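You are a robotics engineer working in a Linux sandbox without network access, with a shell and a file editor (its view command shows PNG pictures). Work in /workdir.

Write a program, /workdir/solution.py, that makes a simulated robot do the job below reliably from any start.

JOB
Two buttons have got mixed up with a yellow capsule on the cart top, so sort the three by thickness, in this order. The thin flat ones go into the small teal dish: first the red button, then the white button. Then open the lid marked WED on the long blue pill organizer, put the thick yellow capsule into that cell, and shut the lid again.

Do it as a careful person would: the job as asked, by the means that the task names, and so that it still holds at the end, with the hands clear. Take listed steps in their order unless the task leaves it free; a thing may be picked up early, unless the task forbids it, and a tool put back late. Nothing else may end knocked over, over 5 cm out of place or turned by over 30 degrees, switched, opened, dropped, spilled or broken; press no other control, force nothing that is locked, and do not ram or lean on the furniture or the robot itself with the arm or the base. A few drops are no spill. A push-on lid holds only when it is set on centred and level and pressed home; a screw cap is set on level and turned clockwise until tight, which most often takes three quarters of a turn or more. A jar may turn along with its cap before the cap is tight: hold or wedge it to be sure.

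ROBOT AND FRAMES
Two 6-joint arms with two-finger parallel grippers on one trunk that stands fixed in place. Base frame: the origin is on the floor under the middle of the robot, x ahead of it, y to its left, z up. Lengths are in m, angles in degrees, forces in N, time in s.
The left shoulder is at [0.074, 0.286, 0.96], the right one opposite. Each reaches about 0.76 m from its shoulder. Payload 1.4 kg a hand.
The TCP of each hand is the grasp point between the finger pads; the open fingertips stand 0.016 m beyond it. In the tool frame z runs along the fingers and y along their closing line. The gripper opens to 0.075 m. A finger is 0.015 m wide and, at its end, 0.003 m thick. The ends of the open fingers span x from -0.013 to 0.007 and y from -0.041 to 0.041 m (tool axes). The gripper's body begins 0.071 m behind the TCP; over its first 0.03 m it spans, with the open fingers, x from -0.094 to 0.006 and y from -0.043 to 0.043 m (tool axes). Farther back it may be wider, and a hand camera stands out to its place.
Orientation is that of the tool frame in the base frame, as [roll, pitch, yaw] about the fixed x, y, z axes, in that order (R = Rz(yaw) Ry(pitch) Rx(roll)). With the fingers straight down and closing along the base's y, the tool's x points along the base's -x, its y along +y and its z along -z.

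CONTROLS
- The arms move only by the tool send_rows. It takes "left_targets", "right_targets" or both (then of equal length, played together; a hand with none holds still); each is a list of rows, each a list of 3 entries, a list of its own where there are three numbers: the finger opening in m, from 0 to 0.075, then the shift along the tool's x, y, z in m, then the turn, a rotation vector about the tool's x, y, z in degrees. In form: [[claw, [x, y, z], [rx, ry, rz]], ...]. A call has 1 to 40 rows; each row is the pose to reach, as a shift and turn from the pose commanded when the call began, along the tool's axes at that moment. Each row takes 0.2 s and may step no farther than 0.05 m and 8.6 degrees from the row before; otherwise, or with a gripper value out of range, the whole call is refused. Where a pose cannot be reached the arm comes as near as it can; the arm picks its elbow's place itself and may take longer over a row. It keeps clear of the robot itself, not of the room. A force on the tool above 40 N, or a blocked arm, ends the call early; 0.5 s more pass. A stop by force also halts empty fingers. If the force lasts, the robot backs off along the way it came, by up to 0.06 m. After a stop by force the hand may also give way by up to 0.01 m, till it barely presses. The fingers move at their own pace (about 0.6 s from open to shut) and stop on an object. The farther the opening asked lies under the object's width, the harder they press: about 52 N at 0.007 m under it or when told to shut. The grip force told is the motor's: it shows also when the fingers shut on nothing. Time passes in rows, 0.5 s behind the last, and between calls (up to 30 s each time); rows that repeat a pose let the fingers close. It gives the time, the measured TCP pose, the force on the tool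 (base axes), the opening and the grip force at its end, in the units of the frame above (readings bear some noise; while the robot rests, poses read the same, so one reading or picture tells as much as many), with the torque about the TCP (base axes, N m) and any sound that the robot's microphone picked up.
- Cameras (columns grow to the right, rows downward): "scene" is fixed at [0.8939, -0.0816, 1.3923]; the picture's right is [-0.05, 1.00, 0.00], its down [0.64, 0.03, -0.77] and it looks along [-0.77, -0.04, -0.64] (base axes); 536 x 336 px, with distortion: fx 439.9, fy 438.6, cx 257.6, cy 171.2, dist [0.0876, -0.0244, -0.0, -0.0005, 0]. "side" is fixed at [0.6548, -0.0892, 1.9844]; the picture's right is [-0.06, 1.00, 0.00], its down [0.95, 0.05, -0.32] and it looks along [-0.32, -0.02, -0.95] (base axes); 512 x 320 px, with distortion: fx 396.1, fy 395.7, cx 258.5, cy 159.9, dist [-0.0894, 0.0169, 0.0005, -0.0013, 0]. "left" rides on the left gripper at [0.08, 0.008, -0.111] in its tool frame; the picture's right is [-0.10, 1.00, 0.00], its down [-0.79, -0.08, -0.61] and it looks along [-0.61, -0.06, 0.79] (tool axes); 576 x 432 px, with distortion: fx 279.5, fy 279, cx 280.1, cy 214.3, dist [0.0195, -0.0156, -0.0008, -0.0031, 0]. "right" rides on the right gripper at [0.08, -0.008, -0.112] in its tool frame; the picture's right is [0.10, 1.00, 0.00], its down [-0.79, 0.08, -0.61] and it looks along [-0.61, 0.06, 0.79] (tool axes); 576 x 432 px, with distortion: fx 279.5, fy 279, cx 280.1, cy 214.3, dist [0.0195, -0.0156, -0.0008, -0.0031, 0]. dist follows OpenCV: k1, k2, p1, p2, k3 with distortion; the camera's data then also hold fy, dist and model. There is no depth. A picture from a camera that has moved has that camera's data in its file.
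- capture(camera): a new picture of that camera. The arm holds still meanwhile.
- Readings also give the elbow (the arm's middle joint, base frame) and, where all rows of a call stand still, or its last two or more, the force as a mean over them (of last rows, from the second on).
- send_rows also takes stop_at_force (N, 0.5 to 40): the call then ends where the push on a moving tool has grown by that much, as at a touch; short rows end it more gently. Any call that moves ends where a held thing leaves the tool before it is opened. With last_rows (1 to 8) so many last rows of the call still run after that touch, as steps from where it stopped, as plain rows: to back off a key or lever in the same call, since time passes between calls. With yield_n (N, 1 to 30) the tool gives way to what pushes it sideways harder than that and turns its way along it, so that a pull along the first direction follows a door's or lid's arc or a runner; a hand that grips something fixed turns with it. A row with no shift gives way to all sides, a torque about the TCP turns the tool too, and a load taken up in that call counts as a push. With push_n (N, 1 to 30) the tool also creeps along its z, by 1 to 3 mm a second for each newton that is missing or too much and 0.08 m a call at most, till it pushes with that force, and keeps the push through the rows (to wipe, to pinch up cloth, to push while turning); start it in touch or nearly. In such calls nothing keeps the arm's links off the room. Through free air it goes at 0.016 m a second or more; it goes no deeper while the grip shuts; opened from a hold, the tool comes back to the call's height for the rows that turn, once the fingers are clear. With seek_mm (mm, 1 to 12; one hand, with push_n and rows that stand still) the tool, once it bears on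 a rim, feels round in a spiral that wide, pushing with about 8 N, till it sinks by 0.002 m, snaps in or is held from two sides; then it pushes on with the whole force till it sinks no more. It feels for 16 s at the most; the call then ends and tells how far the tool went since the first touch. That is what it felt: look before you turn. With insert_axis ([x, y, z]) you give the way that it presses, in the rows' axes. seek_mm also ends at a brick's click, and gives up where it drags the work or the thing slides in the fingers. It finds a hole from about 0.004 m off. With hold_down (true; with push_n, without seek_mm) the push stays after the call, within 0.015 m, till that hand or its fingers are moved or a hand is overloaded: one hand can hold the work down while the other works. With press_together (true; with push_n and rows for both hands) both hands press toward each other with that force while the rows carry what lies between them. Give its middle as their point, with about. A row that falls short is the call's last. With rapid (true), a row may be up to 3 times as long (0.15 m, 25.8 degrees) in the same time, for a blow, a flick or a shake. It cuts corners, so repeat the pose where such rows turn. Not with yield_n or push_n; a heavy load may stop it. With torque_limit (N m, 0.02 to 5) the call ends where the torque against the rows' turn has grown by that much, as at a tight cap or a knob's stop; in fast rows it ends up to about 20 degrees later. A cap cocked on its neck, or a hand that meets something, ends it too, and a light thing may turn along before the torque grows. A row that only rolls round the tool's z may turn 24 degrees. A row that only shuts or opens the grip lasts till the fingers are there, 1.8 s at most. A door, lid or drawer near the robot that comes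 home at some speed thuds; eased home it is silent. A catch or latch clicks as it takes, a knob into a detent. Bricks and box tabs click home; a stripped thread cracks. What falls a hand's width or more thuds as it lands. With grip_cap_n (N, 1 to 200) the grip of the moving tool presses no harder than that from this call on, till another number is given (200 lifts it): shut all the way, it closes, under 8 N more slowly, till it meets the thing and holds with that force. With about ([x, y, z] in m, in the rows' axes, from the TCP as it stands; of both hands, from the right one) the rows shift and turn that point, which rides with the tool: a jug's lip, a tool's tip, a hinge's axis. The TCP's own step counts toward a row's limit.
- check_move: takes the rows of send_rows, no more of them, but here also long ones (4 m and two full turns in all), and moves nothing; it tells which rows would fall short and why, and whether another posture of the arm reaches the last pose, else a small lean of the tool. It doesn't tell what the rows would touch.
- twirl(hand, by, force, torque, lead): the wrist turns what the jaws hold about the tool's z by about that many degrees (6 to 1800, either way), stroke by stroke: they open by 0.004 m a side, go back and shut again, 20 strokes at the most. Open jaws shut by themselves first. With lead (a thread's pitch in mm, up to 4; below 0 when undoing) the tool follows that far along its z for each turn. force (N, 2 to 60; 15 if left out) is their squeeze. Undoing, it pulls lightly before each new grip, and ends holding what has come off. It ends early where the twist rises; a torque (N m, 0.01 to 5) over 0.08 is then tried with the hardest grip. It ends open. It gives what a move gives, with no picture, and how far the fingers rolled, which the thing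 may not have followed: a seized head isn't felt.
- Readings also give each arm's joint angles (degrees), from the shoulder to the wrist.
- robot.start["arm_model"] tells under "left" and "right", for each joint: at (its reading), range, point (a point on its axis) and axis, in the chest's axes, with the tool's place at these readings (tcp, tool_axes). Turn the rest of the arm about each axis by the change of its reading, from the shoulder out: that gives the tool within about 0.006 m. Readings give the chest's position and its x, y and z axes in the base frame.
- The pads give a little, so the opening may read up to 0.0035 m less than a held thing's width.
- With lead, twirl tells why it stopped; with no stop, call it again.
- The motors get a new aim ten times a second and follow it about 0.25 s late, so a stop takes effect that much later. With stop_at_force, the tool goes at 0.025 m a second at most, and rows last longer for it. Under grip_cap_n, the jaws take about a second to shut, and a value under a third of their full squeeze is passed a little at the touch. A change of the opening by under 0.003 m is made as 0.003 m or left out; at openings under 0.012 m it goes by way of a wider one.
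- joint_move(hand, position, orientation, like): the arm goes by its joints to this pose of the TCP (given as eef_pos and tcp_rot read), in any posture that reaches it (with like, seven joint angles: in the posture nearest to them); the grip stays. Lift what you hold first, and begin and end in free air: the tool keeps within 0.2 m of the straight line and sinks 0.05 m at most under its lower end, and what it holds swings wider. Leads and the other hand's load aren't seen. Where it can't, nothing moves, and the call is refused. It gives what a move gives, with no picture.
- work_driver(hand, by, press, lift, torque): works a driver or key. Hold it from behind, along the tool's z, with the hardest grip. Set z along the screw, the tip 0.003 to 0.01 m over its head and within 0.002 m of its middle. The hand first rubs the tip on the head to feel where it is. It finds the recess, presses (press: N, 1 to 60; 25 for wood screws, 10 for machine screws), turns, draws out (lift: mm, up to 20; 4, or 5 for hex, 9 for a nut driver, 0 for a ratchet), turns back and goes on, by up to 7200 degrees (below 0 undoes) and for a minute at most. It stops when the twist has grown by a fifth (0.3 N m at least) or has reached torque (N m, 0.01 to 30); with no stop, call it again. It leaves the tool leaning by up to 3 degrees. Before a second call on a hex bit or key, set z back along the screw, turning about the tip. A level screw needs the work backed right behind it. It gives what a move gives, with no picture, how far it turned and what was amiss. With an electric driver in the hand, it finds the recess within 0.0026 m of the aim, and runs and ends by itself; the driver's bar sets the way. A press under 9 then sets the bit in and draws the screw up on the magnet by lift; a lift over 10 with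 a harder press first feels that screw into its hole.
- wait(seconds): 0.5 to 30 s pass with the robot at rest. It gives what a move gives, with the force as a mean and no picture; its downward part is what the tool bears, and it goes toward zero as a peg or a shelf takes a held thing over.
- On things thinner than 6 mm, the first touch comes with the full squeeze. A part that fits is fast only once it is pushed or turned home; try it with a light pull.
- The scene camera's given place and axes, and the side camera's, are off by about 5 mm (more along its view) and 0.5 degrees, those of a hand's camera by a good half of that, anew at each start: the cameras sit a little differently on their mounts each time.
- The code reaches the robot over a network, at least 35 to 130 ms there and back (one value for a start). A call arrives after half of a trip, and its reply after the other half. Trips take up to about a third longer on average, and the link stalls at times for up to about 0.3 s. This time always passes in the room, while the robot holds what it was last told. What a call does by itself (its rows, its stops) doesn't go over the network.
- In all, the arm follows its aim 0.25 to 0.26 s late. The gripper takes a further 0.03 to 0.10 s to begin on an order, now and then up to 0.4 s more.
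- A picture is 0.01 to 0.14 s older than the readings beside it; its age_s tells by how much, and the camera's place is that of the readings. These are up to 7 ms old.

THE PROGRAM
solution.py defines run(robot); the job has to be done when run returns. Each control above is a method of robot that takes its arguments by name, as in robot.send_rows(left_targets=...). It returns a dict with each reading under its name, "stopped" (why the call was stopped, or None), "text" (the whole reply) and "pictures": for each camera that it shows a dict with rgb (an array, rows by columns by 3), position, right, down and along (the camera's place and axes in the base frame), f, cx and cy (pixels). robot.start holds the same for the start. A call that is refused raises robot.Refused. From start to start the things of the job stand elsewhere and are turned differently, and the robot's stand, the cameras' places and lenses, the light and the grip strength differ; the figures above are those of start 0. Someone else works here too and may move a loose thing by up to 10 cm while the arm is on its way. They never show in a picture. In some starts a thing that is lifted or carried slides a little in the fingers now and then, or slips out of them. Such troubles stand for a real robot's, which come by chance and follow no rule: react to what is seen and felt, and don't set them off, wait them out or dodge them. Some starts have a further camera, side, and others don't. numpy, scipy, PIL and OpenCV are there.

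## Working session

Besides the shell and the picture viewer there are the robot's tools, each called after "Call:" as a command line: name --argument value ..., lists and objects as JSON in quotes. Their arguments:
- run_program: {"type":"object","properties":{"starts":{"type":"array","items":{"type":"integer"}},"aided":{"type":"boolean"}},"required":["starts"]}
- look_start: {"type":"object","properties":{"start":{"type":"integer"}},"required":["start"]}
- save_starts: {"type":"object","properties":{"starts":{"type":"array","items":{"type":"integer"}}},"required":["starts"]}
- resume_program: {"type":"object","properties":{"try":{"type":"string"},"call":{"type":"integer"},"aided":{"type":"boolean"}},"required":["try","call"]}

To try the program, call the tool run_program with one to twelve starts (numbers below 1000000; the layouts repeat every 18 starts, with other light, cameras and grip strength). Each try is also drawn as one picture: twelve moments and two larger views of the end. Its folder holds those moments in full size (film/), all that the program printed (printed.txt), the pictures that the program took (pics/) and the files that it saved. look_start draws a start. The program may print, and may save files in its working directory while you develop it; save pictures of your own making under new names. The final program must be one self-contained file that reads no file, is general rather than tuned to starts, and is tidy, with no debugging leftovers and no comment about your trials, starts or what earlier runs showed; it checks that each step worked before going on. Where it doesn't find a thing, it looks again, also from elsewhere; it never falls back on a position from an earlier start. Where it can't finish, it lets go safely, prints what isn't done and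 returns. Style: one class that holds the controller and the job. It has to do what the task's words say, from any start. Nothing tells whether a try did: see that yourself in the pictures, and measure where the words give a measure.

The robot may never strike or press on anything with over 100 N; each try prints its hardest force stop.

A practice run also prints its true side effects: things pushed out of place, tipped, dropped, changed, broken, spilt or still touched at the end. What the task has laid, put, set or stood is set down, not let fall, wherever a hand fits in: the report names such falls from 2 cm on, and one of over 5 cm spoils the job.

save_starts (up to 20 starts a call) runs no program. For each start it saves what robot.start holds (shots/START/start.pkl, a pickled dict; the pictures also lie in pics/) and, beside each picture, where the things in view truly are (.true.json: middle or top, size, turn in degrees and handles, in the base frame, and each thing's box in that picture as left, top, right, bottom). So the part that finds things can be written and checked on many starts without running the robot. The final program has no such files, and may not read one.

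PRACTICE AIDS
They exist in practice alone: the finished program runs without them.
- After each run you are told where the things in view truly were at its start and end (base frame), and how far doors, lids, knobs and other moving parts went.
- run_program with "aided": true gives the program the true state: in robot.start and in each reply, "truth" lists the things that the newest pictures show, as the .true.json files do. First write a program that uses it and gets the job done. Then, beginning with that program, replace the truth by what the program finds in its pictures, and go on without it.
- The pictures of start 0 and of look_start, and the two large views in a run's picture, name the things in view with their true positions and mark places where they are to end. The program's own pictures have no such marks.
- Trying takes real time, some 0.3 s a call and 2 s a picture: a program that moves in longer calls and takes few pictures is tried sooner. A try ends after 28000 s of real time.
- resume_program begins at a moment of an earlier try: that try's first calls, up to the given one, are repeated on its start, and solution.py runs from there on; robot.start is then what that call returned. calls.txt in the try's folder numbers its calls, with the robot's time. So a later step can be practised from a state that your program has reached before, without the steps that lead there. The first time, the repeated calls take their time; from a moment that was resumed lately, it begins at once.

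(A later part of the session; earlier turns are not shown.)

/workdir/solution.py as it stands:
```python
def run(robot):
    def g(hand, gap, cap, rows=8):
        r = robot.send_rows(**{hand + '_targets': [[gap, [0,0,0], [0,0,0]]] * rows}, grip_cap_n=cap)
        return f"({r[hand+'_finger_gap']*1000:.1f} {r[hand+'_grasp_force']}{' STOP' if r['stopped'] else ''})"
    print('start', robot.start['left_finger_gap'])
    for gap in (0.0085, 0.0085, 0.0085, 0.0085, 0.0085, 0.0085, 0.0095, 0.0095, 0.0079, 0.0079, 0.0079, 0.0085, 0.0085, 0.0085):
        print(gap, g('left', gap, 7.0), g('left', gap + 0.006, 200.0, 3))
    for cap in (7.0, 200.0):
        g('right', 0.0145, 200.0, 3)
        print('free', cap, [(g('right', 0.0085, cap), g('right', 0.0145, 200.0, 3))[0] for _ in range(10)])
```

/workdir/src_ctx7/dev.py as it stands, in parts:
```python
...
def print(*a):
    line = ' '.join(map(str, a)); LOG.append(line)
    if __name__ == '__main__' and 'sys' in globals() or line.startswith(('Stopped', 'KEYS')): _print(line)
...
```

```bash
cd /workdir; ls runs | sed -n 18,32p | tr '\n' ' '; for d in runs/019* runs/02[0-3]*; do echo "#### $d"; n=$(wc -l < $d/solution.py); [ $n -lt 60 ] && tail -12 $d/solution.py | cut -c1-200; head -22 $d/printed.txt | cut -c1-200; done
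```

```text
017_start9 018_start2 018_start9 019_start0 019_start7 020_start7 021_start7 022_start0 023_start0 024_start0 024_start1 024_start2 024_start3 025_start1 026_start1 #### runs/019_start0
== survey #0
#0 look scene err [-0.  0. -0.  0. -0. -0.] A org[ 16.4 -10.8] dis[-1.3 -0.3]
#1 t=6.9 left tip to [260. 280. 150.] miss [ 0.4 -0.2 -1.3] 0.5deg F [0.3, -0.6, 1.6] 
   plan right {'gap': 0.075, 'room': 0.1, 'merit': 12.0, 'left_over': 15.935} lean 10 head 0
#2 t=11.3 right tip to [416.4 -37.6 120. ] miss [ 0.9 -0.2  2.2] 0.5deg F [-1.8, -2.9, 0.0] 
#3 look right err [ 20.5 -17.4  -7.5  -2.2   2.1   2.2] A org[15.4 -9.9] dis[-1.2 -0.6] cap[0.8 0.5]
#4 right grip (0.075,) -> 0.075 0.1 tip [-48.1 -19.  114.6] 
   plan right {'gap': 0.075, 'room': 0.042, 'merit': 12.0, 'left_over': 51.65} lean 25 head 0
#5 t=17.6 right tip to [475. -97.  70.] miss [-3.  -0.1 -2.6] 0.8deg F [3.3, 2.7, -0.3] 
#6 look right err [ 16.2 -16.7  -7.7  -2.7   2.7   2.2] A org[ 19.1 -10.1] dis[-2.5 -0.9] tips [-6.1  0.8  4.6] True
#7 t=25.5 right tip to [ 260. -280.  150.] miss [0.7 0.7 1.9] 0.6deg F [1.3, 1.1, 0.7] 
   plan left {'gap': 0.075, 'room': 0.1, 'merit': 10.5, 'left_over': 8.053} lean 15 head 0
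#9 t=35.1 left tip to [419.1 -36.6 120. ] miss [ 0.2 -0.7  7.2] 0.7deg F [-3.0, 3.2, -0.8] 
#10 look left err [ 9.5 -1.5  1.1  0.6  0.7  0.3] A org[ 17.4 -10.3] dis[-1.1 -0.9] red[-0.8  1.7] whi[-0.9 -0.2] cap[-0.   1.4] tips [ 3.7  3.3 -4.3] False
#11 left grip (0.075,) -> 0.075 0.1 tip [-58.5  -1.7 128.1] org [([0.47, -0.027, 0.812], -90.0, 0)] lid [-0.0] 
   plan left {'gap': 0.075, 'room': 0.042, 'merit': 12.0, 'left_over': 27.087} lean 25 head 0
#12 t=41.3 left tip to [477.4 -37.4  70. ] miss [ 0.2 -0.9  0.6] 0.3deg F [2.4, -3.9, 1.3] 
#13 look left err [11.6 -3.2 -4.5  0.6  0.7  0.2] A org[14.6 -8.2] tips [ 3.7  3.2 -4.5] True
== pick_up capsule #13
   plan left {'gap': 0.075, 'room': 0.114, 'merit': 12.0, 'left_over': 21.87} lean 10 head 0
#14 t=46.3 left tip to [377.3  30.1 120. ] miss [ 1.2 -0.5 -2.8] 0.3deg F [3.4, -3.9, 0.2] 
#15 look left err [13.6 -3.5 -3.   0.7  0.6  0.6] A org[15.4 -9.2] dis[ 0.2 -1. ] red[0.4 1.2] whi[ 0.7 -2.8] cap[0.8 1.6]
#### runs/019_start7
== survey #0
#0 look scene err [ 0.  -0.   0.  -0.1  0.   0. ] A org[3.  3.7] dis[-2.   0.4]
#1 t=6.1 left tip to [260. 280. 150.] miss [-0.7  0.8 -1.5] 0.5deg F [-2.1, -0.2, -1.4] 
   plan right {'gap': 0.075, 'room': 0.1, 'merit': 6.819, 'left_over': 4.319} lean 25 head 0
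#2 t=11.5 right tip to [431.  74. 120.] miss [-1.6 -2.2  1.2] 0.4deg F [-3.1, -4.5, -0.7] 
#3 look right err [-4.7 14.2  8.7  4.3 -2.  -0.7] A org[3.4 2.3] tips [ 2.6 -0.5  2. ] True
#4 right grip (0.075,) -> 0.075 0.1 tip [-76.3  14.6 130.1] 
   plan right {'gap': 0.075, 'room': 0.042, 'merit': 12.0, 'left_over': 16.601} lean 25 head 0
#5 t=17.4 right tip to [491.3  12.3  70. ] miss [-2.6 -1.7 -6.8] 0.9deg F [-4.3, -2.2, 0.4] 
#6 look right err [-4.5 13.2  8.2  4.  -2.8 -0.6] A org[3.2 3.3]
#8 t=28.9 right tip to [ 260. -280.  150.] miss [5.  0.3 7.3] 1.5deg F [1.7, 2.0, 0.6] 
   plan left {'gap': 0.075, 'room': 0.1, 'merit': 12.0, 'left_over': 17.106} lean 10 head 0
#9 t=36.1 left tip to [431.2  73.5 120. ] miss [ 0.6 -0.6  2.7] 0.7deg F [-4.5, 3.8, -1.5] 
#10 look left err [ 1.6  6.9  2.9  3.8 -0.9 -2.2] A org[2.5 4.3] dis[-0.9 -2.2] red[-0.5  0.8] whi[-0.6 -1.3]
#11 left grip (0.075,) -> 0.075 0.0 tip [-66.7   5.9 125.8] org [([0.498, 0.07, 0.812], -90.0, 0)] lid [-0.0] 
   plan left {'gap': 0.075, 'room': 0.042, 'merit': 12.0, 'left_over': 45.802} lean 25 head 0
#12 t=42.3 left tip to [490.5  74.3  70. ] miss [-0.9 -4.2  0.5] 0.3deg F [-1.6, -0.8, 1.7] 
#13 look left err [ 0.9  5.7  2.7  4.2 -1.1 -1.8] A org[3.3 5.6] tips [ 1.9 -1.7  0.9] True
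== pick_up capsule #13
   plan left {'gap': 0.075, 'room': 0.103, 'merit': 10.5, 'left_over': 15.606} lean 15 head 0
#14 t=47.5 left tip to [421.3 -24.4 120. ] miss [-0.2  1.2  3.3] 0.6deg F [-5.4, 4.6, -2.5] 
#15 look left err [ 2.6  7.3  2.4  4.  -2.  -1.9] A org[2.5 3.5] dis[-1.5 -0.8] red[-0.7  0.8] whi[-0.9  0. ]
#### runs/020_start7
def run(robot):
    def grip(g, cap, n=3):
        r = robot.send_rows(left_targets=[[g, [0,0,0], [0,0,0]]] * n, grip_cap_n=cap)
        return (round(r['left_finger_gap']*1000,1), r['left_grasp_force'], *(['STOP'] if r['stopped'] else []))
    for g, cap in [(0.009,3)]*4 + [(0.0085,3)]*4 + [(0.008,3)]*4 + [(0.009,3)]*2:
        grip(0.02, 200)
        print(g, cap, [grip(g, cap, 1) for _ in range(3)], flush=True)
0.009 3 [(9.2, 0.6), (9.2, 0.4), (9.2, 0.4)]
0.009 3 [(8.6, 5.0), (8.4, 4.9), (8.4, 5.3)]
0.009 3 [(8.4, 7.3), (8.8, 3.1), (8.8, 3.4)]
0.009 3 [(8.1, 8.8), (8.6, 5.0), (8.6, 5.3)]
0.0085 3 [(8.6, 5.2), (8.6, 4.7), (8.6, 4.6)]
0.0085 3 [(8.4, 7.2), (8.4, 6.9), (8.4, 7.0)]
0.0085 3 [(8.4, 7.3), (8.4, 7.3), (8.4, 6.9)]
0.0085 3 [(8.1, 8.2), (8.4, 5.7), (8.4, 6.8)]
0.008 3 [(8.1, 8.5), (8.1, 8.6), (8.1, 8.5)]
0.008 3 [(8.1, 9.9), (8.1, 9.5), (8.1, 9.9)]
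0.008 3 [(8.1, 10.3), (8.4, 6.2), (8.4, 5.8)]
0.008 3 [(8.1, 9.6, 'STOP'), (8.1, 9.1), (8.1, 9.5)]
0.009 3 [(8.1, 9.9), (8.8, 3.8), (8.8, 3.5)]
0.009 3 [(7.0, 17.8), (8.4, 1.9), (8.4, 1.9)]
#### runs/021_start7
def run(robot):
    def grip(g, cap, n=3):
        r = robot.send_rows(left_targets=[[g, [0,0,0], [0,0,0]]] * n, grip_cap_n=cap)
        return (round(r['left_finger_gap']*1000,1), r['left_grasp_force'], *(['STOP'] if r['stopped'] else []))
    for o, g in [(0.0135,0.009)]*8 + [(0.0135,0.0085)]*8 + [(0.024,0.009)]*6 + [(0.024,0.0085)]*6:
        print(grip(o, 200), g, [grip(g, 200, 1) for _ in range(2)], flush=True)
(13.2, 0.5) 0.009 [(8.8, 2.8), (8.8, 2.4)]
(13.9, 0.0) 0.009 [(12.1, 0.1), (8.6, 1.6)]
(13.6, 0.2) 0.009 [(9.2, 0.2), (9.2, 0.2)]
(13.2, 0.0) 0.009 [(8.8, 1.9), (8.6, 1.5)]
(13.6, 0.0) 0.009 [(9.2, 0.4), (9.2, 0.2)]
(13.2, 0.0) 0.009 [(8.8, 1.3), (8.8, 1.2)]
(13.6, 0.0) 0.009 [(9.5, 0.6), (9.5, 0.2)]
(13.2, 0.0) 0.009 [(8.8, 0.2), (8.8, 0.6)]
(13.6, 0.1) 0.0085 [(9.5, 0.3), (9.5, 0.3)]
(13.4, 0.0) 0.0085 [(8.1, 2.1), (8.8, 0.1)]
(13.9, 0.2) 0.0085 [(7.9, 1.5), (7.9, 1.1)]
(13.9, 0.1) 0.0085 [(7.9, 1.4), (7.9, 1.3)]
(13.9, 0.0) 0.0085 [(7.9, 0.9), (7.9, 0.8)]
(13.9, 0.1) 0.0085 [(7.9, 1.4), (7.9, 1.0)]
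(13.9, 0.0) 0.0085 [(7.9, 1.3), (7.9, 1.6)]
(13.9, 0.1) 0.0085 [(7.7, 1.7), (7.7, 1.6)]
(23.5, 0.1) 0.009 [(9.2, 0.1), (9.2, 0.1)]
(24.0, 0.1) 0.009 [(9.9, 0.0), (9.9, 0.1)]
(23.8, 0.0) 0.009 [(9.2, 0.1), (9.2, 0.0)]
(24.0, 0.0) 0.009 [(8.1, 0.4), (8.1, 0.3)]
(24.0, 0.0) 0.009 [(9.7, 0.1), (9.7, 0.0)]
(23.3, 0.1) 0.009 [(8.8, 0.4), (8.8, 0.1)]
#### runs/022_start0
def run(robot):
    def grip(g, cap, n=3):
        r = robot.send_rows(left_targets=[[g, [0,0,0], [0,0,0]]] * n, grip_cap_n=cap)
        return (round(r['left_finger_gap']*1000,1), r['left_grasp_force'], *(['STOP'] if r['stopped'] else []))
    for o, g, cap in [(0.034,0.0085,3)]*6 + [(0.034,0.0085,1)]*5 + [(0.034,0.0085,5)]*6 + [(0.034,0.0085,7.5)]*6:
        grip(o, 200)
        print(g, cap, [grip(g, cap, n) for n in (1,1,6)], flush=True)
0.0085 3 [(6.8, 24.3), (9.3, 0.0), (9.3, 0.2)]
0.0085 3 [(8.7, 0.1), (8.7, 0.3), (8.7, 0.2)]
0.0085 3 [(8.2, 2.5), (8.2, 1.5), (8.2, 2.6)]
0.0085 3 [(8.6, 1.6), (8.4, 1.0), (8.4, 1.5)]
0.0085 3 [(8.9, 0.0), (8.9, 0.0), (8.9, 0.1)]
0.0085 3 [(8.2, 2.8), (8.2, 2.6), (8.2, 2.7)]
0.0085 1 [(8.6, 1.5), (8.6, 1.5), (8.6, 0.9)]
0.0085 1 [(8.9, 0.1), (8.9, 0.0), (8.9, 0.1)]
0.0085 1 [(8.4, 1.9), (8.4, 1.3), (8.4, 1.8)]
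0.0085 1 [(8.7, 0.7), (8.7, 0.9), (8.7, 0.4)]
0.0085 1 [(6.7, 21.1), (6.8, 21.0), (8.0, 3.8)]
0.0085 5 [(9.9, 0.1), (9.9, 0.0), (9.9, 0.1)]
0.0085 5 [(8.2, 3.0), (8.2, 2.5), (8.2, 2.9)]
0.0085 5 [(8.4, 1.7), (8.4, 1.6), (8.4, 1.4)]
0.0085 5 [(7.2, 12.8), (8.7, 0.9), (8.7, 0.4)]
0.0085 5 [(8.0, 3.0), (8.0, 2.9), (8.0, 3.2)]
0.0085 5 [(8.6, 1.7), (8.6, 1.9), (8.6, 1.5)]
0.0085 7.5 [(6.8, 22.8), (8.0, 2.2), (8.0, 2.6)]
0.0085 7.5 [(8.2, 0.8), (8.2, 1.1), (8.2, 1.8)]
0.0085 7.5 [(8.6, 0.0), (8.6, 0.6), (8.6, 0.5)]
0.0085 7.5 [(7.8, 3.6), (7.8, 3.9), (7.8, 3.9)]
0.0085 7.5 [(8.2, 2.2), (8.2, 2.7), (8.2, 2.3)]
#### runs/023_start0
def run(robot):
    def grip(g, cap, n=3):
        r = robot.send_rows(left_targets=[[g, [0,0,0], [0,0,0]]] * n, grip_cap_n=cap)
        return (round(r['left_finger_gap']*1000,1), r['left_grasp_force'], *(['STOP'] if r['stopped'] else []))
    for o, g, cap in [(0.0145,0.0085,7)]*10 + [(0.0145,0.0085,3)]*8 + [(0.0115,0.0084,7)]*10:
        grip(0.024, 200)
        print(grip(o, 200), g, cap, [grip(g, cap, n) for n in (1,3)], flush=True)
(15.0, 0.0) 0.0085 7 [(8.7, 3.5), (8.7, 4.0)]
(14.6, 0.0) 0.0085 7 [(8.0, 13.6), (8.7, 3.3)]
(14.8, 0.0) 0.0085 7 [(8.2, 13.6), (8.9, 2.7)]
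(14.8, 0.0) 0.0085 7 [(8.2, 13.2), (8.4, 7.2)]
(14.4, 0.0) 0.0085 7 [(8.0, 17.2), (8.7, 4.1)]
(14.6, 0.1) 0.0085 7 [(8.2, 14.7), (8.9, 3.2)]
(14.8, 0.1) 0.0085 7 [(8.2, 13.1), (8.9, 2.8)]
(14.8, 0.1) 0.0085 7 [(8.2, 13.3), (8.9, 3.1)]
(14.8, 0.1) 0.0085 7 [(8.2, 11.7), (8.9, 3.1)]
(14.8, 0.2) 0.0085 7 [(8.2, 12.6), (8.9, 3.9)]
(14.8, 0.0) 0.0085 3 [(8.2, 13.0), (8.9, 3.5)]
(14.8, 0.0) 0.0085 3 [(8.2, 12.1), (8.9, 2.7)]
(14.8, 0.1) 0.0085 3 [(8.2, 12.0), (8.9, 2.8)]
(14.8, 0.0) 0.0085 3 [(8.7, 4.9), (8.7, 4.4)]
(14.6, 0.0) 0.0085 3 [(8.2, 15.2), (8.4, 9.0)]
(14.3, 0.2) 0.0085 3 [(7.8, 16.4), (8.6, 4.5)]
(14.4, 0.0) 0.0085 3 [(8.0, 15.8), (8.7, 3.6)]
(14.8, 0.0) 0.0085 3 [(8.2, 12.7), (8.4, 7.5)]
(11.2, 0.0) 0.0084 7 [(8.4, 8.4), (8.4, 8.4)]
(11.2, 0.0) 0.0084 7 [(8.4, 9.0), (8.9, 3.0)]
(12.0, 0.1) 0.0084 7 [(8.7, 4.2), (8.7, 4.3)]
(11.8, 0.0) 0.0084 7 [(8.6, 5.9), (8.6, 5.9)]
```

```bash
cd /workdir; for d in runs/019*; do echo "## $d"; grep -E "grip \(0\.0[01]?[0-9]*[,)]" $d/printed.txt | cut -c1-70 | head -14; grep -n -A22 "^def job" $d/solution.py | cut -c1-160 | head -30; done | head -90
```

```text
## runs/019_start0
#4 right grip (0.075,) -> 0.075 0.1 tip [-48.1 -19.  114.6] 
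#11 left grip (0.075,) -> 0.075 0.1 tip [-58.5  -1.7 128.1] org [([0.4
#16 left grip (0.034, 20.0) -> 0.035 0.0 tip [-106.9   66.7  119.2] or
#24 left grip (0.022, 200) -> 0.0226 3.1 tip [-88.8  66.6   3. ] org [
#28 left grip (0.022, 200) -> 0.0222 0.0 tip [-87.7  67.6   4.2] org [
#32 left grip (0.022, 200) -> 0.022 0.0 tip [-87.9  67.4   4.2] org [(
#36 left grip (0.022, 200) -> 0.0219 0.1 tip [-87.9  67.2   4.2] org [
#40 left grip (0.022, 200) -> 0.0217 0.2 tip [-88.   67.1   4.1] org [
#44 left grip (0.022, 200) -> 0.0215 0.1 tip [-88.   67.    4.1] org [
#48 left grip (0.022, 200) -> 0.0224 0.1 tip [-88.1  66.8   4.1] org [
#52 left grip (0.022, 200) -> 0.0217 0.0 tip [-88.1  66.9   4. ] org [
#56 left grip (0.022, 200) -> 0.0215 0.0 tip [-88.1  66.8   4. ] org [
#60 left grip (0.022, 200) -> 0.0224 0.0 tip [-88.1  66.9   4. ] org [
#64 left grip (0.022, 200) -> 0.0222 0.2 tip [-87.7  67.3   4. ] org [
1324:def job(c):
1325-    c.survey(); c.use('left')
1326-    plain = c.grip
1327-    def grip(hand, gap, force=20.0):
1328-        if gap == 0.0 and force == 10.0:
1329-            for g, cap in ((0.0095,200),(0.009,200),(0.0085,200),(0.0085,8),(0.008,200),(0.008,8),(0.0, 4),(0.0075,200),(0.007,200),(0.006,200),(0.005,200)
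1330-                plain(hand, 0.022, 200); out=[]
1331-                c.arms[hand].gap = g
1332-                for k in range(3):
1333-                    c.send(hand, [c.arms[hand].aim] * 3, grip_cap_n=cap); out.append((round(c.reading[hand+'_finger_gap']*1000,1), c.reading[hand+'_grasp_f
1334-                print('TRY', g, cap, out, [(t['centre'], t['tilt']) for t in c.true('capsule')])
1335-            raise Done
1336-        return plain(hand, gap, force)
1337-    c.grip = grip
1338-    try:
1339-        for _ in range(4): c.pick_up(CAPSULE, lambda g: True)
1340-    except Done: pass
## runs/019_start7
#4 right grip (0.075,) -> 0.075 0.1 tip [-76.3  14.6 130.1] 
#11 left grip (0.075,) -> 0.075 0.0 tip [-66.7   5.9 125.8] org [([0.4
#26 left grip (0.034, 20.0) -> 0.0352 0.1 tip [-142.4  -14.2  117.4] o
#35 left grip (0.034, 20.0) -> 0.0352 0.0 tip [-82.8  68.6 121.2] org 
#44 left grip (0.034, 20.0) -> 0.0352 0.1 tip [-83.6  69.5 114.8] org 
#51 left grip (0.022, 200) -> 0.0222 0.1 tip [-110.2  111.1   -1. ] or
#55 left grip (0.022, 200) -> 0.022 0.0 tip [-110.9  108.2   -1. ] org
#59 left grip (0.022, 200) -> 0.022 0.1 tip [-110.7  108.1   -0.8] org
#63 left grip (0.022, 200) -> 0.0216 0.1 tip [-110.6  107.9   -0.4] or
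#67 left grip (0.022, 200) -> 0.022 0.0 tip [-110.8  108.3   -0.4] org
#71 left grip (0.022, 200) -> 0.0222 0.0 tip [-110.8  108.2   -0.4] or
#75 left grip (0.022, 200) -> 0.0216 0.0 tip [-110.7  108.2   -0.4] or
#79 left grip (0.022, 200) -> 0.0218 0.0 tip [-110.5  108.2   -0.4] or
#83 left grip (0.022, 200) -> 0.0224 0.2 tip [-110.5  108.2   -0.4] or
1324:def job(c):
1325-    c.survey(); c.use('left')
1326-    plain = c.grip
1327-    def grip(hand, gap, force=20.0):
1328-        if gap == 0.0 and force == 10.0:
1329-            for g, cap in ((0.0095,200),(0.009,200),(0.0085,200),(0.0085,8),(0.008,200),(0.008,8),(0.0, 4),(0.0075,200),(0.007,200),(0.006,200),(0.005,200)
1330-                plain(hand, 0.022, 200); out=[]
1331-                c.arms[hand].gap = g
1332-                for k in range(3):
1333-                    c.send(hand, [c.arms[hand].aim] * 3, grip_cap_n=cap); out.append((round(c.reading[hand+'_finger_gap']*1000,1), c.reading[hand+'_grasp_f
1334-                print('TRY', g, cap, out, [(t['centre'], t['tilt']) for t in c.true('capsule')])
1335-            raise Done
1336-        return plain(hand, gap, force)
1337-    c.grip = grip
1338-    try:
1339-        for _ in range(4): c.pick_up(CAPSULE, lambda g: True)
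1340-    except Done: pass
```

```bash
cd /workdir; grep -h TRY runs/019*/printed.txt | cut -c1-80; grep -B2 -A3 "grip (0.0, 10" runs/018_start*/printed.txt | grep grip | cut -c1-110; tail -3 runs/020_start7/calls.txt; tail -2 runs/022_start0/calls.txt
```

```text
TRY 0.0095 200 [(9.7, 2.7), (9.7, 2.0), (9.7, 2.5)] [([0.381, 0.041, 0.805], 28)
TRY 0.009 200 [(9.1, 2.2), (9.1, 2.0), (9.1, 2.4)] [([0.38, 0.043, 0.805], 35)]
TRY 0.0085 200 [(8.9, 3.7), (8.9, 3.1), (8.9, 3.3)] [([0.38, 0.042, 0.805], 34)]
TRY 0.0085 8 [(8.7, 4.7), (8.7, 5.2), (8.7, 4.8)] [([0.38, 0.042, 0.805], 34)]
TRY 0.008 200 [(8.6, 6.0), (8.6, 6.3), (8.6, 6.2)] [([0.38, 0.042, 0.805], 35)]
TRY 0.008 8 [(8.4, 7.1), (8.4, 7.3), (8.4, 7.0)] [([0.38, 0.042, 0.805], 33)]
TRY 0.0 4 [(6.5, 9.5), (6.7, 5.8), (6.7, 5.9)] [([0.379, 0.042, 0.805], 35)]
TRY 0.0075 200 [(7.4, 1.2), (7.4, 0.9), (7.4, 1.5)] [([0.379, 0.042, 0.805], 35)
TRY 0.007 200 [(7.4, 1.7), (7.4, 1.7), (7.4, 2.3)] [([0.379, 0.042, 0.805], 35)]
TRY 0.006 200 [(4.7, 37.4), (6.3, 2.9), (6.3, 3.2)] [([0.379, 0.042, 0.805], 35)
TRY 0.005 200 [(5.7, 7.4), (5.7, 7.2), (5.7, 7.0)] [([0.379, 0.042, 0.805], 35)]
TRY 0.004 200 [(5.5, 11.4), (5.5, 11.3), (5.5, 11.2)] [([0.379, 0.042, 0.805], 3
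TRY 0.003 200 [(4.7, 9.9), (4.7, 9.3), (4.7, 9.9)] [([0.379, 0.042, 0.805], 35)]
TRY 0.0085 200 [(7.8, 0.1), (7.8, 0.0), (7.8, 0.0)] [([0.379, 0.042, 0.805], 35)
TRY 0.0095 200 [(10.1, 0.2), (10.1, 0.4), (10.1, 0.1)] [([0.387, 0.182, 0.805], 
TRY 0.009 200 [(8.8, 3.0), (8.8, 3.4), (8.8, 3.3)] [([0.386, 0.181, 0.805], 43)]
TRY 0.0085 200 [(8.6, 4.5), (8.6, 4.0), (8.6, 4.7)] [([0.386, 0.179, 0.805], 36)
TRY 0.0085 8 [(8.1, 1.9), (8.1, 1.8), (8.1, 2.2)] [([0.386, 0.179, 0.805], 35)]
TRY 0.008 200 [(8.4, 0.0), (8.4, 0.0), (8.4, 0.1)] [([0.386, 0.179, 0.805], 35)]
TRY 0.008 8 [(8.6, 0.1), (8.6, 0.1), (8.6, 0.1)] [([0.386, 0.179, 0.805], 35)]
TRY 0.0 4 [(5.7, 6.2), (5.7, 6.2), (5.7, 5.7)] [([0.386, 0.179, 0.805], 34)]
TRY 0.0075 200 [(7.5, 0.0), (7.5, 0.1), (7.5, 0.0)] [([0.386, 0.179, 0.805], 35)
TRY 0.007 200 [(6.8, 0.4), (6.8, 0.3), (6.8, 0.4)] [([0.386, 0.179, 0.805], 34)]
TRY 0.006 200 [(6.2, 2.4), (6.2, 2.5), (6.2, 2.9)] [([0.386, 0.179, 0.805], 35)]
TRY 0.005 200 [(5.7, 6.3), (5.7, 5.8), (5.7, 5.9)] [([0.386, 0.179, 0.805], 35)]
TRY 0.004 200 [(2.6, 46.8), (2.6, 47.5), (2.6, 47.6)] [([0.386, 0.179, 0.805], 3
TRY 0.003 200 [(4.2, 2.4), (2.6, 49.6), (2.6, 50.2)] [([0.386, 0.179, 0.805], 32
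TRY 0.0085 200 [(9.5, 0.1), (9.5, 0.0), (9.5, 0.1)] [([0.386, 0.179, 0.805], 35)
runs/018_start2/printed.txt:#84 left grip (0.0, 10.0) -> 0.0084 6.2 tip [-62.1 -21.8   4.2] org [([0.47, 0.059
runs/018_start2/printed.txt-#115 left grip (0.0, 4.0) -> 0.0156 3.6 tip [-25.9 -25.   24. ] org [([0.473, 0.06
runs/018_start2/printed.txt:#116 left grip (0.0, 10.0) -> 0.0086 6.2 tip [-20.7 -25.8  33.6] org [([0.48, 0.05
runs/018_start2/printed.txt-#117 left grip (0.0, 16.0) -> 0.0079 14.5 tip [-20.3 -25.4  33.8] org [([0.48, 0.0
runs/018_start2/printed.txt-#118 left grip (0.0, 22.0) -> 0.0077 21.6 tip [-20.2 -25.6  34.1] org [([0.48, 0.0
runs/018_start2/printed.txt-#119 left grip (0.0, 28.0) -> 0.0073 27.4 tip [-20.1 -26.2  34.7] org [([0.48, 0.0
runs/018_start2/printed.txt-#152 left grip (0.0, 4.0) -> 0.0088 24.8 tip [-25.4 -21.8  25.1] org [([0.482, 0.0
runs/018_start2/printed.txt:#153 left grip (0.0, 10.0) -> 0.0088 24.6 tip [-25.3 -21.7  25.1] org [([0.482, 0.
runs/018_start2/printed.txt-#154 left grip (0.0, 16.0) -> 0.0088 24.7 tip [-25.2 -21.7  25.1] org [([0.482, 0.
runs/018_start2/printed.txt-#155 left grip (0.0, 22.0) -> 0.0088 24.7 tip [-25.2 -21.6  25.1] org [([0.482, 0.
runs/018_start2/printed.txt-#156 left grip (0.0, 28.0) -> 0.0088 24.7 tip [-25.1 -21.6  25.1] org [([0.483, 0.
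runs/018_start2/printed.txt:#183 left grip (0.0, 10.0) -> 0.0055 14.2 tip [-78.1 -67.6   1.2] org [([0.484, 0.
runs/018_start9/printed.txt-#81 left grip (0.0, 4.0) -> 0.0158 8.0 tip [-25.7 -23.8  24. ] org [([0.431, 0.12,
runs/018_start9/printed.txt:#82 left grip (0.0, 10.0) -> 0.0157 7.3 tip [-25.7 -23.8  24. ] org [([0.431, 0.12
runs/018_start9/printed.txt-#83 left grip (0.0, 16.0) -> 0.0149 12.1 tip [-25.6 -23.8  24.1] org [([0.432, 0.1
runs/018_start9/printed.txt-#84 left grip (0.0, 22.0) -> 0.0101 25.7 tip [-24.4 -23.8  26. ] org [([0.434, 0.1
runs/018_start9/printed.txt-#85 left grip (0.026, 200.0) -> 0.0261 0.0 tip [-25.1 -23.   23.1] org [([0.434, 0
runs/018_start9/printed.txt:#105 left grip (0.0, 10.0) -> 0.0077 20.9 tip [-77.6  55.6   1.3] org [([0.435, 0.
105 197.1 s send_rows
106 198.3 s send_rows
107 199.1 s send_rows
115 206.3 s send_rows
116 208.1 s send_rows
```

```bash
cd /workdir; cat > solution.py <<'EOF'
def run(robot):
    out = []
    def g(gap, cap, rows=1, move=0.0):
        rows = [[gap, [0, 0, move], [0, 0, 0]]] * rows
        r = robot.send_rows(left_targets=rows, right_targets=rows, grip_cap_n=cap)
        return r
    def gaps(r): return round(r['left_finger_gap'] * 1000, 1), round(r['right_finger_gap'] * 1000, 1)
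    sign = 1
    for o, t, cap, moving in [(0.0145, 0.0085, 7.0, 1), (0.0145, 0.0085, 7.0, 0), (0.0145, 0.0085, 200.0, 1), (0.0145, 0.0085, 200.0, 0),
                              (0.012, 0.0088, 200.0, 1), (0.012, 0.0088, 200.0, 0), (0.024, 0.0085, 200.0, 1), (0.024, 0.0085, 200.0, 0)]:
        out.append(f'## {o} {t} {cap} moving={moving}')
        for k in range(5):
            g(0.03, 200.0); r0 = g(o, 200.0, 2); sign = -sign
            seq = [r0, g(t, cap, 1, 0.002 * sign * moving)]
            seq += [robot.wait(seconds=0.5), robot.wait(seconds=0.5), g(t, cap, 3)]
            L, R = zip(*map(gaps, seq))
            out.append(f"{' '.join(map(str, L))} | {' '.join(map(str, R))} | {seq[1]['time_s'] - r0['time_s']:.1f}")
    open('log.txt', 'w').write('\n'.join(out) + '\n')
EOF
```

```text
(no output)
```

Call:
run_program --starts '[19]' --aided true

```text
start 19: the program ran to its end; ended at 262 s after 240 calls; force stops 0; side effects: none; picture: runs/037_start19/film.png
truly, at the start (base frame, m): coat button middle [0.393, 0.035, 0.802], turned 26.0 degrees; pill dish middle [0.548, -0.111, 0.81], turned 45.0 degrees; coat button middle [0.356, -0.113, 0.802], turned -94.0 degrees; morning pill organizer wednesday lid middle [0.465, 0.106, 0.826], turned to -0.0 degrees (shut 0.0, open 110.0); fish oil capsule middle [0.385, 0.109, 0.805], turned -159.0 degrees; morning pill organizer wednesday cell top [0.47, 0.106, 0.804], turned -90.0 degrees; microwave power dial middle [0.383, 0.37, 1.04], turned to 180.0 degrees (shut 0.0, open 180.0); morning pill organizer tuesday lid middle [0.465, 0.142, 0.826], turned to -0.0 degrees (shut 0.0, open 110.0); morning pill organizer monday lid middle [0.465, 0.177, 0.826], turned to -0.0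 degrees (shut 0.0, open 110.0); microwave timer middle [0.383, 0.37, 0.93], turned to 0.0 degrees (shut 0.0, open 200.0); morning pill organizer sunday lid middle [0.465, 0.213, 0.826], turned to -0.0 degrees (shut 0.0, open 110.0); morning pill organizer thursday lid middle [0.465, 0.07, 0.826], turned to -0.0 degrees (shut 0.0, open 110.0); morning pill organizer middle [0.47, 0.106, 0.812], turned -90.0 degrees; morning pill organizer friday lid middle [0.465, 0.034, 0.826], turned to -0.0 degrees (shut 0.0, open 110.0); morning pill organizer saturday lid middle [0.465, -0.001, 0.826], turned to -0.0 degrees (shut 0.0, open 110.0); cart leaf bracket middle [0.339, 0.384, 0.733], turned to 0.0 degrees (shut 0.0, open 90.0)
truly, at the end (base frame, m): coat button middle [0.393, 0.035, 0.802], turned 26.0 degrees; pill dish middle [0.548, -0.111, 0.81], turned 45.0 degrees; coat button middle [0.356, -0.113, 0.802], turned -94.0 degrees; morning pill organizer wednesday lid middle [0.465, 0.106, 0.826], turned to -0.0 degrees (shut 0.0, open 110.0); fish oil capsule middle [0.385, 0.109, 0.805], turned -159.0 degrees; morning pill organizer wednesday cell top [0.47, 0.106, 0.804], turned -90.0 degrees; microwave power dial middle [0.383, 0.37, 1.04], turned to 180.0 degrees (shut 0.0, open 180.0); morning pill organizer tuesday lid middle [0.465, 0.142, 0.826], turned to -0.0 degrees (shut 0.0, open 110.0); morning pill organizer monday lid middle [0.465, 0.177, 0.826], turned to -0.0 degrees (shut 0.0, open 110.0); microwave timer middle [0.383, 0.37, 0.93], turned to 0.0 degrees (shut 0.0, open 200.0); morning pill organizer sunday lid middle [0.465, 0.213, 0.826], turned to -0.0 degrees (shut 0.0, open 110.0); morning pill organizer thursday lid middle [0.465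, 0.07, 0.826], turned to -0.0 degrees (shut 0.0, open 110.0); morning pill organizer middle [0.47, 0.106, 0.812], turned -90.0 degrees; morning pill organizer friday lid middle [0.465, 0.034, 0.826], turned to -0.0 degrees (shut 0.0, open 110.0); morning pill organizer saturday lid middle [0.465, -0.001, 0.826], turned to -0.0 degrees (shut 0.0, open 110.0); cart leaf bracket middle [0.339, 0.384, 0.733], turned to 0.0 degrees (shut 0.0, open 90.0)
truly, parts that move: morning pill organizer wednesday lid turns from 0 (shut) to 110 (open) degrees: -0 at the start, -0 to -0 on the way, -0 at the end; microwave power dial turns from 0 (shut) to 180 (open) degrees: 180 at the start, 180 to 180 on the way, 180 at the end; morning pill organizer tuesday lid turns from 0 (shut) to 110 (open) degrees: -0 at the start, -0 to -0 on the way, -0 at the end; morning pill organizer monday lid turns from 0 (shut) to 110 (open) degrees: -0 at the start, -0 to -0 on the way, -0 at the end; microwave timer turns from 0 (shut) to 200 (open) degrees: 0 at the start, 0 to 0 on the way, 0 at the end; morning pill organizer sunday lid turns from 0 (shut) to 110 (open) degrees: -0 at the start, -0 to -0 on the way, -0 at the end; morning pill organizer thursday lid turns from 0 (shut) to 110 (open) degrees: -0 at the start, -0 to -0 on the way, -0 at the end; morning pill organizer friday lid turns from 0 (shut) to 110 (open) degrees: -0 at the start, -0 to -0 on the way, -0 at the end
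```

```bash
cd /workdir; cat runs/037_start19/log.txt
```

```text
## 0.0145 0.0085 7.0 moving=1
14.5 8.5 8.5 8.5 8.5 | 14.3 10.0 7.5 7.5 7.5 | 1.3
14.5 7.9 7.9 7.9 7.9 | 14.5 7.9 7.9 7.9 7.9 | 1.4
14.9 7.8 7.8 7.8 7.8 | 14.9 7.6 7.6 7.6 7.6 | 1.3
14.9 9.2 9.2 9.2 9.2 | 14.7 7.3 7.3 7.3 7.3 | 1.3
14.3 10.2 10.2 10.0 10.0 | 14.3 9.5 9.5 9.5 9.5 | 1.4
## 0.0145 0.0085 7.0 moving=0
13.9 10.0 10.0 10.0 10.0 | 14.4 7.5 7.5 7.5 7.5 | 1.5
13.9 10.0 10.0 10.0 10.0 | 14.5 8.1 8.1 8.1 8.1 | 1.5
13.9 10.0 10.0 10.0 10.0 | 14.1 10.0 10.0 10.0 10.0 | 1.3
13.9 10.0 10.0 10.0 10.0 | 14.1 8.5 8.5 8.5 8.5 | 1.5
15.0 7.8 7.8 7.8 7.8 | 14.5 7.9 7.9 7.9 7.9 | 1.5
## 0.0145 0.0085 200.0 moving=1
14.9 7.6 7.6 7.6 7.6 | 14.9 7.8 7.8 7.8 7.8 | 1.3
14.7 9.5 9.5 9.5 9.5 | 14.9 7.6 7.6 7.6 7.6 | 1.3
14.4 8.9 8.9 8.9 8.9 | 14.5 9.2 9.2 9.2 9.2 | 1.3
14.9 7.5 7.5 7.5 7.5 | 14.1 8.3 8.3 8.3 8.3 | 0.7
14.5 9.0 9.0 9.0 9.0 | 14.3 8.5 8.5 8.5 8.5 | 0.7
## 0.0145 0.0085 200.0 moving=0
13.9 8.1 8.1 8.1 8.1 | 14.5 9.0 9.0 9.0 9.0 | 0.9
14.1 8.3 8.3 8.3 8.3 | 15.0 7.9 7.9 7.9 7.9 | 1.0
14.3 8.3 8.3 8.3 8.3 | 14.9 7.8 7.8 7.8 7.8 | 1.1
14.3 8.7 8.7 8.7 8.7 | 14.9 7.6 7.6 7.6 7.6 | 0.9
14.7 9.5 9.5 9.5 9.5 | 14.7 9.5 9.5 9.5 9.5 | 1.3
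## 0.012 0.0088 200.0 moving=1
12.4 8.9 8.9 8.9 8.9 | 12.4 8.9 8.9 8.9 8.9 | 1.2
11.8 8.7 8.7 8.7 8.7 | 11.8 9.5 9.5 9.5 9.5 | 1.3
11.7 9.3 9.3 9.3 9.3 | 11.5 9.2 9.2 9.2 9.2 | 1.3
12.3 8.7 8.7 8.7 8.7 | 12.2 8.1 8.1 8.1 8.1 | 1.3
11.7 9.5 9.5 9.5 9.5 | 12.2 8.3 8.3 8.3 8.3 | 1.2
## 0.012 0.0088 200.0 moving=0
12.4 8.9 8.9 8.9 8.9 | 12.3 8.5 8.5 8.5 8.5 | 1.2
11.8 9.7 9.7 9.7 9.7 | 11.5 9.2 9.2 9.2 9.2 | 1.3
11.7 9.5 9.5 9.5 9.5 | 12.2 8.4 8.4 8.4 8.4 | 1.3
12.4 8.9 8.9 8.9 8.9 | 12.4 8.9 8.9 8.9 8.9 | 1.3
11.8 9.7 9.7 9.7 9.7 | 11.8 9.7 9.7 9.7 9.7 | 1.3
## 0.024 0.0085 200.0 moving=1
23.7 9.3 9.3 9.3 9.3 | 23.7 9.3 9.3 9.3 9.3 | 0.8
24.3 8.7 8.7 8.7 8.7 | 24.3 8.7 8.7 8.7 8.7 | 1.3
23.7 9.3 9.3 9.3 9.3 | 23.7 9.5 9.5 9.5 9.5 | 0.7
24.3 8.7 8.7 8.7 8.7 | 24.4 8.9 8.9 8.9 8.9 | 1.4
23.7 9.5 9.5 9.5 9.5 | 23.8 7.6 7.6 7.6 7.6 | 1.3
## 0.024 0.0085 200.0 moving=0
24.4 8.7 8.7 8.7 8.7 | 23.6 9.2 9.2 9.2 9.2 | 1.0
23.7 7.5 7.5 7.5 7.5 | 24.1 8.4 8.4 8.4 8.4 | 1.0
24.4 9.0 9.0 9.0 9.0 | 24.4 8.7 8.7 8.7 8.7 | 1.0
24.0 7.9 7.9 7.9 7.9 | 23.7 7.5 7.5 7.5 7.5 | 1.0
24.0 7.9 7.9 7.9 7.9 | 24.4 9.0 9.0 9.0 9.0 | 1.0
```

```bash
cd /workdir; cat > solution.py <<'EOF'
def run(robot):
    now = [robot.start['time_s']]
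    def g(gap, cap=200.0, rows=3):
        r = robot.send_rows(left_targets=[[gap, [0,0,0], [0,0,0]]] * rows, grip_cap_n=cap)
        dt, now[0] = r['time_s'] - now[0], r['time_s']
        return round(r['left_finger_gap'] * 1000, 1), r['left_grasp_force'], round(dt, 1), r['stopped']
    for t in (0.0098, 0.0093, 0.009, 0.0085):
        line = []
        for k in range(8):
            o = g(0.0135 + 0.00025 * k); s = g(t)
            line.append(f"{o[0]}>{s[0]}/{s[1]}N/{s[2]}s{'!' if s[3] else ''}")
        print(t, ' '.join(line))
EOF
```

```text
(no output)
```

Call:
resume_program --try "035_start19" --call 121

```text
start 19: the program ran to its end; ended at 375 s after 64 calls; force stops 0; side effects: none; picture: runs/038_start19/film.png
truly, at the start (base frame, m): coat button middle [0.393, 0.035, 0.802], turned 26.0 degrees; pill dish middle [0.548, -0.111, 0.81], turned 45.0 degrees; coat button middle [0.356, -0.113, 0.802], turned -94.0 degrees; morning pill organizer wednesday lid middle [0.465, 0.106, 0.826], turned to -0.0 degrees (shut 0.0, open 110.0); fish oil capsule middle [0.385, 0.109, 0.805], turned -159.0 degrees; morning pill organizer wednesday cell top [0.47, 0.106, 0.804], turned -90.0 degrees; microwave power dial middle [0.383, 0.37, 1.04], turned to 180.0 degrees (shut 0.0, open 180.0); morning pill organizer tuesday lid middle [0.465, 0.142, 0.826], turned to -0.0 degrees (shut 0.0, open 110.0); morning pill organizer monday lid middle [0.465, 0.177, 0.826], turned to -0.0 degrees (shut 0.0, open 110.0); microwave timer middle [0.383, 0.37, 0.93], turned to 0.0 degrees (shut 0.0, open 200.0); morning pill organizer sunday lid middle [0.465, 0.213, 0.826], turned to -0.0 degrees (shut 0.0, open 110.0); morning pill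 organizer thursday lid middle [0.465, 0.07, 0.826], turned to -0.0 degrees (shut 0.0, open 110.0); morning pill organizer middle [0.47, 0.106, 0.812], turned -90.0 degrees; morning pill organizer friday lid middle [0.465, 0.034, 0.826], turned to -0.0 degrees (shut 0.0, open 110.0); morning pill organizer saturday lid middle [0.465, -0.001, 0.826], turned to -0.0 degrees (shut 0.0, open 110.0); cart leaf bracket middle [0.339, 0.384, 0.733], turned to 0.0 degrees (shut 0.0, open 90.0)
truly, at the end (base frame, m): coat button middle [0.573, -0.111, 0.807], turned 26.0 degrees; pill dish middle [0.549, -0.111, 0.81], turned 45.0 degrees; coat button middle [0.537, -0.11, 0.807], turned -99.0 degrees; morning pill organizer wednesday lid middle [0.512, 0.105, 0.855], turned to 110.0 degrees (shut 0.0, open 110.0); fish oil capsule middle [0.385, 0.11, 0.805], turned -160.0 degrees; morning pill organizer wednesday cell top [0.475, 0.106, 0.804], turned -92.0 degrees; morning pill organizer middle [0.475, 0.106, 0.812], turned -92.0 degrees; morning pill organizer tuesday lid middle [0.471, 0.142, 0.826], turned to -0.0 degrees (shut 0.0, open 110.0); morning pill organizer thursday lid middle [0.469, 0.07, 0.826], turned to -0.0 degrees (shut 0.0, open 110.0); morning pill organizer monday lid middle [0.472, 0.178, 0.826], turned to -0.0 degrees (shut 0.0, open 110.0); morning pill organizer friday lid middle [0.468, 0.035, 0.826], turned to -0.0 degrees (shut 0.0, open 110.0); morning pill organizer sunday lid middle [0.473, 0.213, 0.826], turned to -0.0 degrees (shut 0.0, open 110.0); morning pill organizer saturday lid middle [0.467, -0.001, 0.826], turned to -0.0 degrees (shut 0.0, open 110.0); microwave timer middle [0.383, 0.37, 0.93], turned to 0.0 degrees (shut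 0.0, open 200.0); cart leaf bracket middle [0.339, 0.384, 0.733], turned to 0.0 degrees (shut 0.0, open 90.0); microwave power dial middle [0.383, 0.37, 1.04], turned to 180.0 degrees (shut 0.0, open 180.0)
truly, parts that move: morning pill organizer wednesday lid turns from 0 (shut) to 110 (open) degrees: -0 at the start, -0 to 110 on the way, 110 at the end; microwave power dial turns from 0 (shut) to 180 (open) degrees: 180 at the start, 180 to 180 on the way, 180 at the end; morning pill organizer tuesday lid turns from 0 (shut) to 110 (open) degrees: -0 at the start, -0 to -0 on the way, -0 at the end; morning pill organizer monday lid turns from 0 (shut) to 110 (open) degrees: -0 at the start, -0 to -0 on the way, -0 at the end; microwave timer turns from 0 (shut) to 200 (open) degrees: 0 at the start, 0 to 0 on the way, 0 at the end; morning pill organizer sunday lid turns from 0 (shut) to 110 (open) degrees: -0 at the start, -0 to -0 on the way, -0 at the end; morning pill organizer thursday lid turns from 0 (shut) to 110 (open) degrees: -0 at the start, -0 to -0 on the way, -0 at the end; morning pill organizer friday lid turns from 0 (shut) to 110 (open) degrees: -0 at the start, -0 to -0 on the way, -0 at the end
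0.0098 14.4>9.2/2.3N/1.3s 14.3>10.2/0.0N/1.3s 14.1>10.2/0.1N/1.3s 14.3>10.2/0.1N/1.3s 14.3>10.2/0.1N/1.4s 15.1>10.2/0.0N/1.4s 15.1>10.2/0.0N/1.2s 15.1>10.2/0.0N/1.6s
0.0093 13.0>10.0/0.1N/1.2s 14.1>10.0/0.0N/1.1s 14.1>10.0/0.0N/1.1s 14.1>10.0/0.0N/1.3s 14.1>10.0/0.0N/1.3s 15.1>10.0/0.0N/1.4s 15.1>10.0/0.0N/1.3s 15.0>10.0/0.0N/1.3s
0.009 13.0>8.7/3.7N/1.4s 13.7>9.2/0.1N/1.6s 14.1>8.3/0.2N/1.4s 14.3>8.5/0.0N/1.2s 14.5>9.2/0.3N/1.4s 15.1>8.3/0.1N/1.2s 15.3>8.5/0.1N/1.1s 15.6>9.2/0.2N/1.3s
0.0085 13.0>8.3/0.8N/1.3s 13.2>8.5/0.1N/1.3s 14.5>9.0/0.1N/1.3s 13.9>8.1/1.0N/1.3s 13.9>8.3/0.2N/1.4s 15.1>8.4/0.3N/1.4s 15.3>8.7/0.1N/1.4s 15.6>9.2/0.1N/1.1s
```

```bash
cd /workdir; grep -h -o "heard: [a-z ]*" runs/*/printed.txt runs/*/log.txt | sort | uniq -c; grep -A4 "#183 left grip" runs/018_start2/printed.txt | cut -c1-150; ls runs/018_start2 | grep -v "^o[0-9]"; cat > /tmp/a.py <<'EOF'
import re,glob
for f in sorted(glob.glob('runs/02[4-9]_*/log.txt')+glob.glob('runs/03[35]_*/log.txt')):
    t=open(f).read()
    a=re.findall(r'left grip \(np.float64\(0.0145\),\) -> ([0-9.]+) [0-9.]+.*\n(?:.*\n){0,2}?.*left grip \(np.float64\(0.0085\), 7.0\) -> ([0-9.]+) ([0-9.]+)',t)
    b=re.findall(r'grip \(0.0, 25.0\) -> ([0-9.]+) ([0-9.]+)',t)
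    c=re.findall(r'left grip \(0.0025, 55.0\) -> ([0-9.]+) ([0-9.]+)',t)
    if a: print(f[6:-8].replace('_start','s'),[(round(float(x)*1000,1),round(float(y)*1000,1),float(z)) for x,y,z in a],'buttons',[(round(float(x)*1000,1),float(y)) for x,y in b][:2],[float(y) for x,y in c][:1])
EOF
python /tmp/a.py
```

```text
     26 heard: click
#183 left grip (0.0, 10.0) -> 0.0055 14.2 tip [-78.1 -67.6   1.2] org [([0.484, 0.059, 0.812], -93.0, 0)] lid [106.3] 
#184 t=468.6 left tip to [389.4   0.7  40. ] miss [ -2.2   1.5 -10.3] 1.4deg F [0.3, -0.4, -2.5] 
   plan left {'gap': 0.01, 'room': 0.057, 'merit': 5.4, 'left_over': 49.682} lean 22 head -4
== put_in_cell capsule #184
   plan left {'gap': 0.01, 'room': 0.057, 'merit': 5.4, 'left_over': 49.682} lean 22 head -4
calls.txt
film
film.png
pics
printed.txt
shots.pkl
solution.py
24s0 [(15.0, 8.2, 7.5)] buttons [(23.8, 24.0), (23.8, 23.3)] []
24s1 [(15.0, 8.3, 6.9)] buttons [(23.7, 24.4), (24.0, 23.3)] []
24s3 [(14.9, 8.8, 4.5), (15.3, 8.6, 5.7)] buttons [(23.7, 24.8), (23.7, 24.0)] []
27s2 [(14.3, 8.8, 3.9), (14.7, 8.1, 6.2)] buttons [(23.8, 22.6), (23.8, 20.5)] []
27s4 [(14.9, 9.1, 2.5)] buttons [(24.0, 21.4), (24.0, 21.7)] []
27s5 [(14.8, 8.4, 5.7)] buttons [(24.0, 22.2), (24.0, 21.5)] []
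27s6 [(15.2, 9.2, 4.2)] buttons [(23.7, 23.7), (23.8, 24.4)] []
29s10 [(14.4, 8.9, 4.5)] buttons [(24.1, 22.7), (23.7, 22.4)] []
29s11 [(14.4, 9.0, 4.0)] buttons [(23.6, 22.1), (23.6, 22.2)] []
29s12 [(15.4, 15.4, 5.3), (15.0, 8.4, 7.6)] buttons [(23.8, 22.5), (23.8, 22.4)] []
29s13 [(14.8, 9.1, 3.3)] buttons [(23.7, 21.6), (23.9, 21.6)] []
29s7 [(14.3, 8.8, 4.3)] buttons [(23.8, 23.1), (23.8, 22.7)] []
33s10 [(14.4, 8.5, 3.8)] buttons [(23.7, 22.8), (23.7, 21.6)] []
33s14 [(14.8, 8.6, 4.0), (14.0, 10.1, 0.0)] buttons [(23.8, 24.3), (23.8, 25.3)] [51.2]
33s15 [(14.7, 8.1, 7.9), (14.4, 8.2, 4.5)] buttons [(23.8, 22.7), (23.8, 22.4)] []
33s16 [(14.4, 8.6, 3.1)] buttons [(23.8, 21.2), (23.8, 20.6)] [58.3]
33s17 [(14.1, 9.2, 2.9)] buttons [(23.6, 24.7), (23.8, 23.6)] [26.5]
33s7 [(14.3, 8.6, 2.5)] buttons [(23.8, 23.3), (23.8, 24.1)] []
33s8 [(14.4, 8.7, 5.5)] buttons [(23.7, 26.5), (23.7, 21.5)] []
35s14 [(14.4, 9.0, 3.4), (14.8, 9.0, 3.1)] buttons [(23.8, 23.9), (23.8, 24.7)] []
35s19 [(14.4, 9.2, 0.0)] buttons [(23.7, 24.7), (23.8, 25.5)] [52.2]
35s27 [(14.4, 9.1, 0.1)] buttons [(23.5, 22.8), (23.8, 21.7)] []
35s28 [(14.9, 9.2, 0.1)] buttons [(23.8, 22.2), (23.8, 21.6)] []
35s30 [(14.1, 8.8, 1.3)] buttons [(23.8, 21.1), (23.8, 21.0)] []
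35s33 [(14.7, 8.3, 4.1), (14.7, 8.3, 4.6)] buttons [(23.7, 22.4), (23.7, 22.3)] []
```

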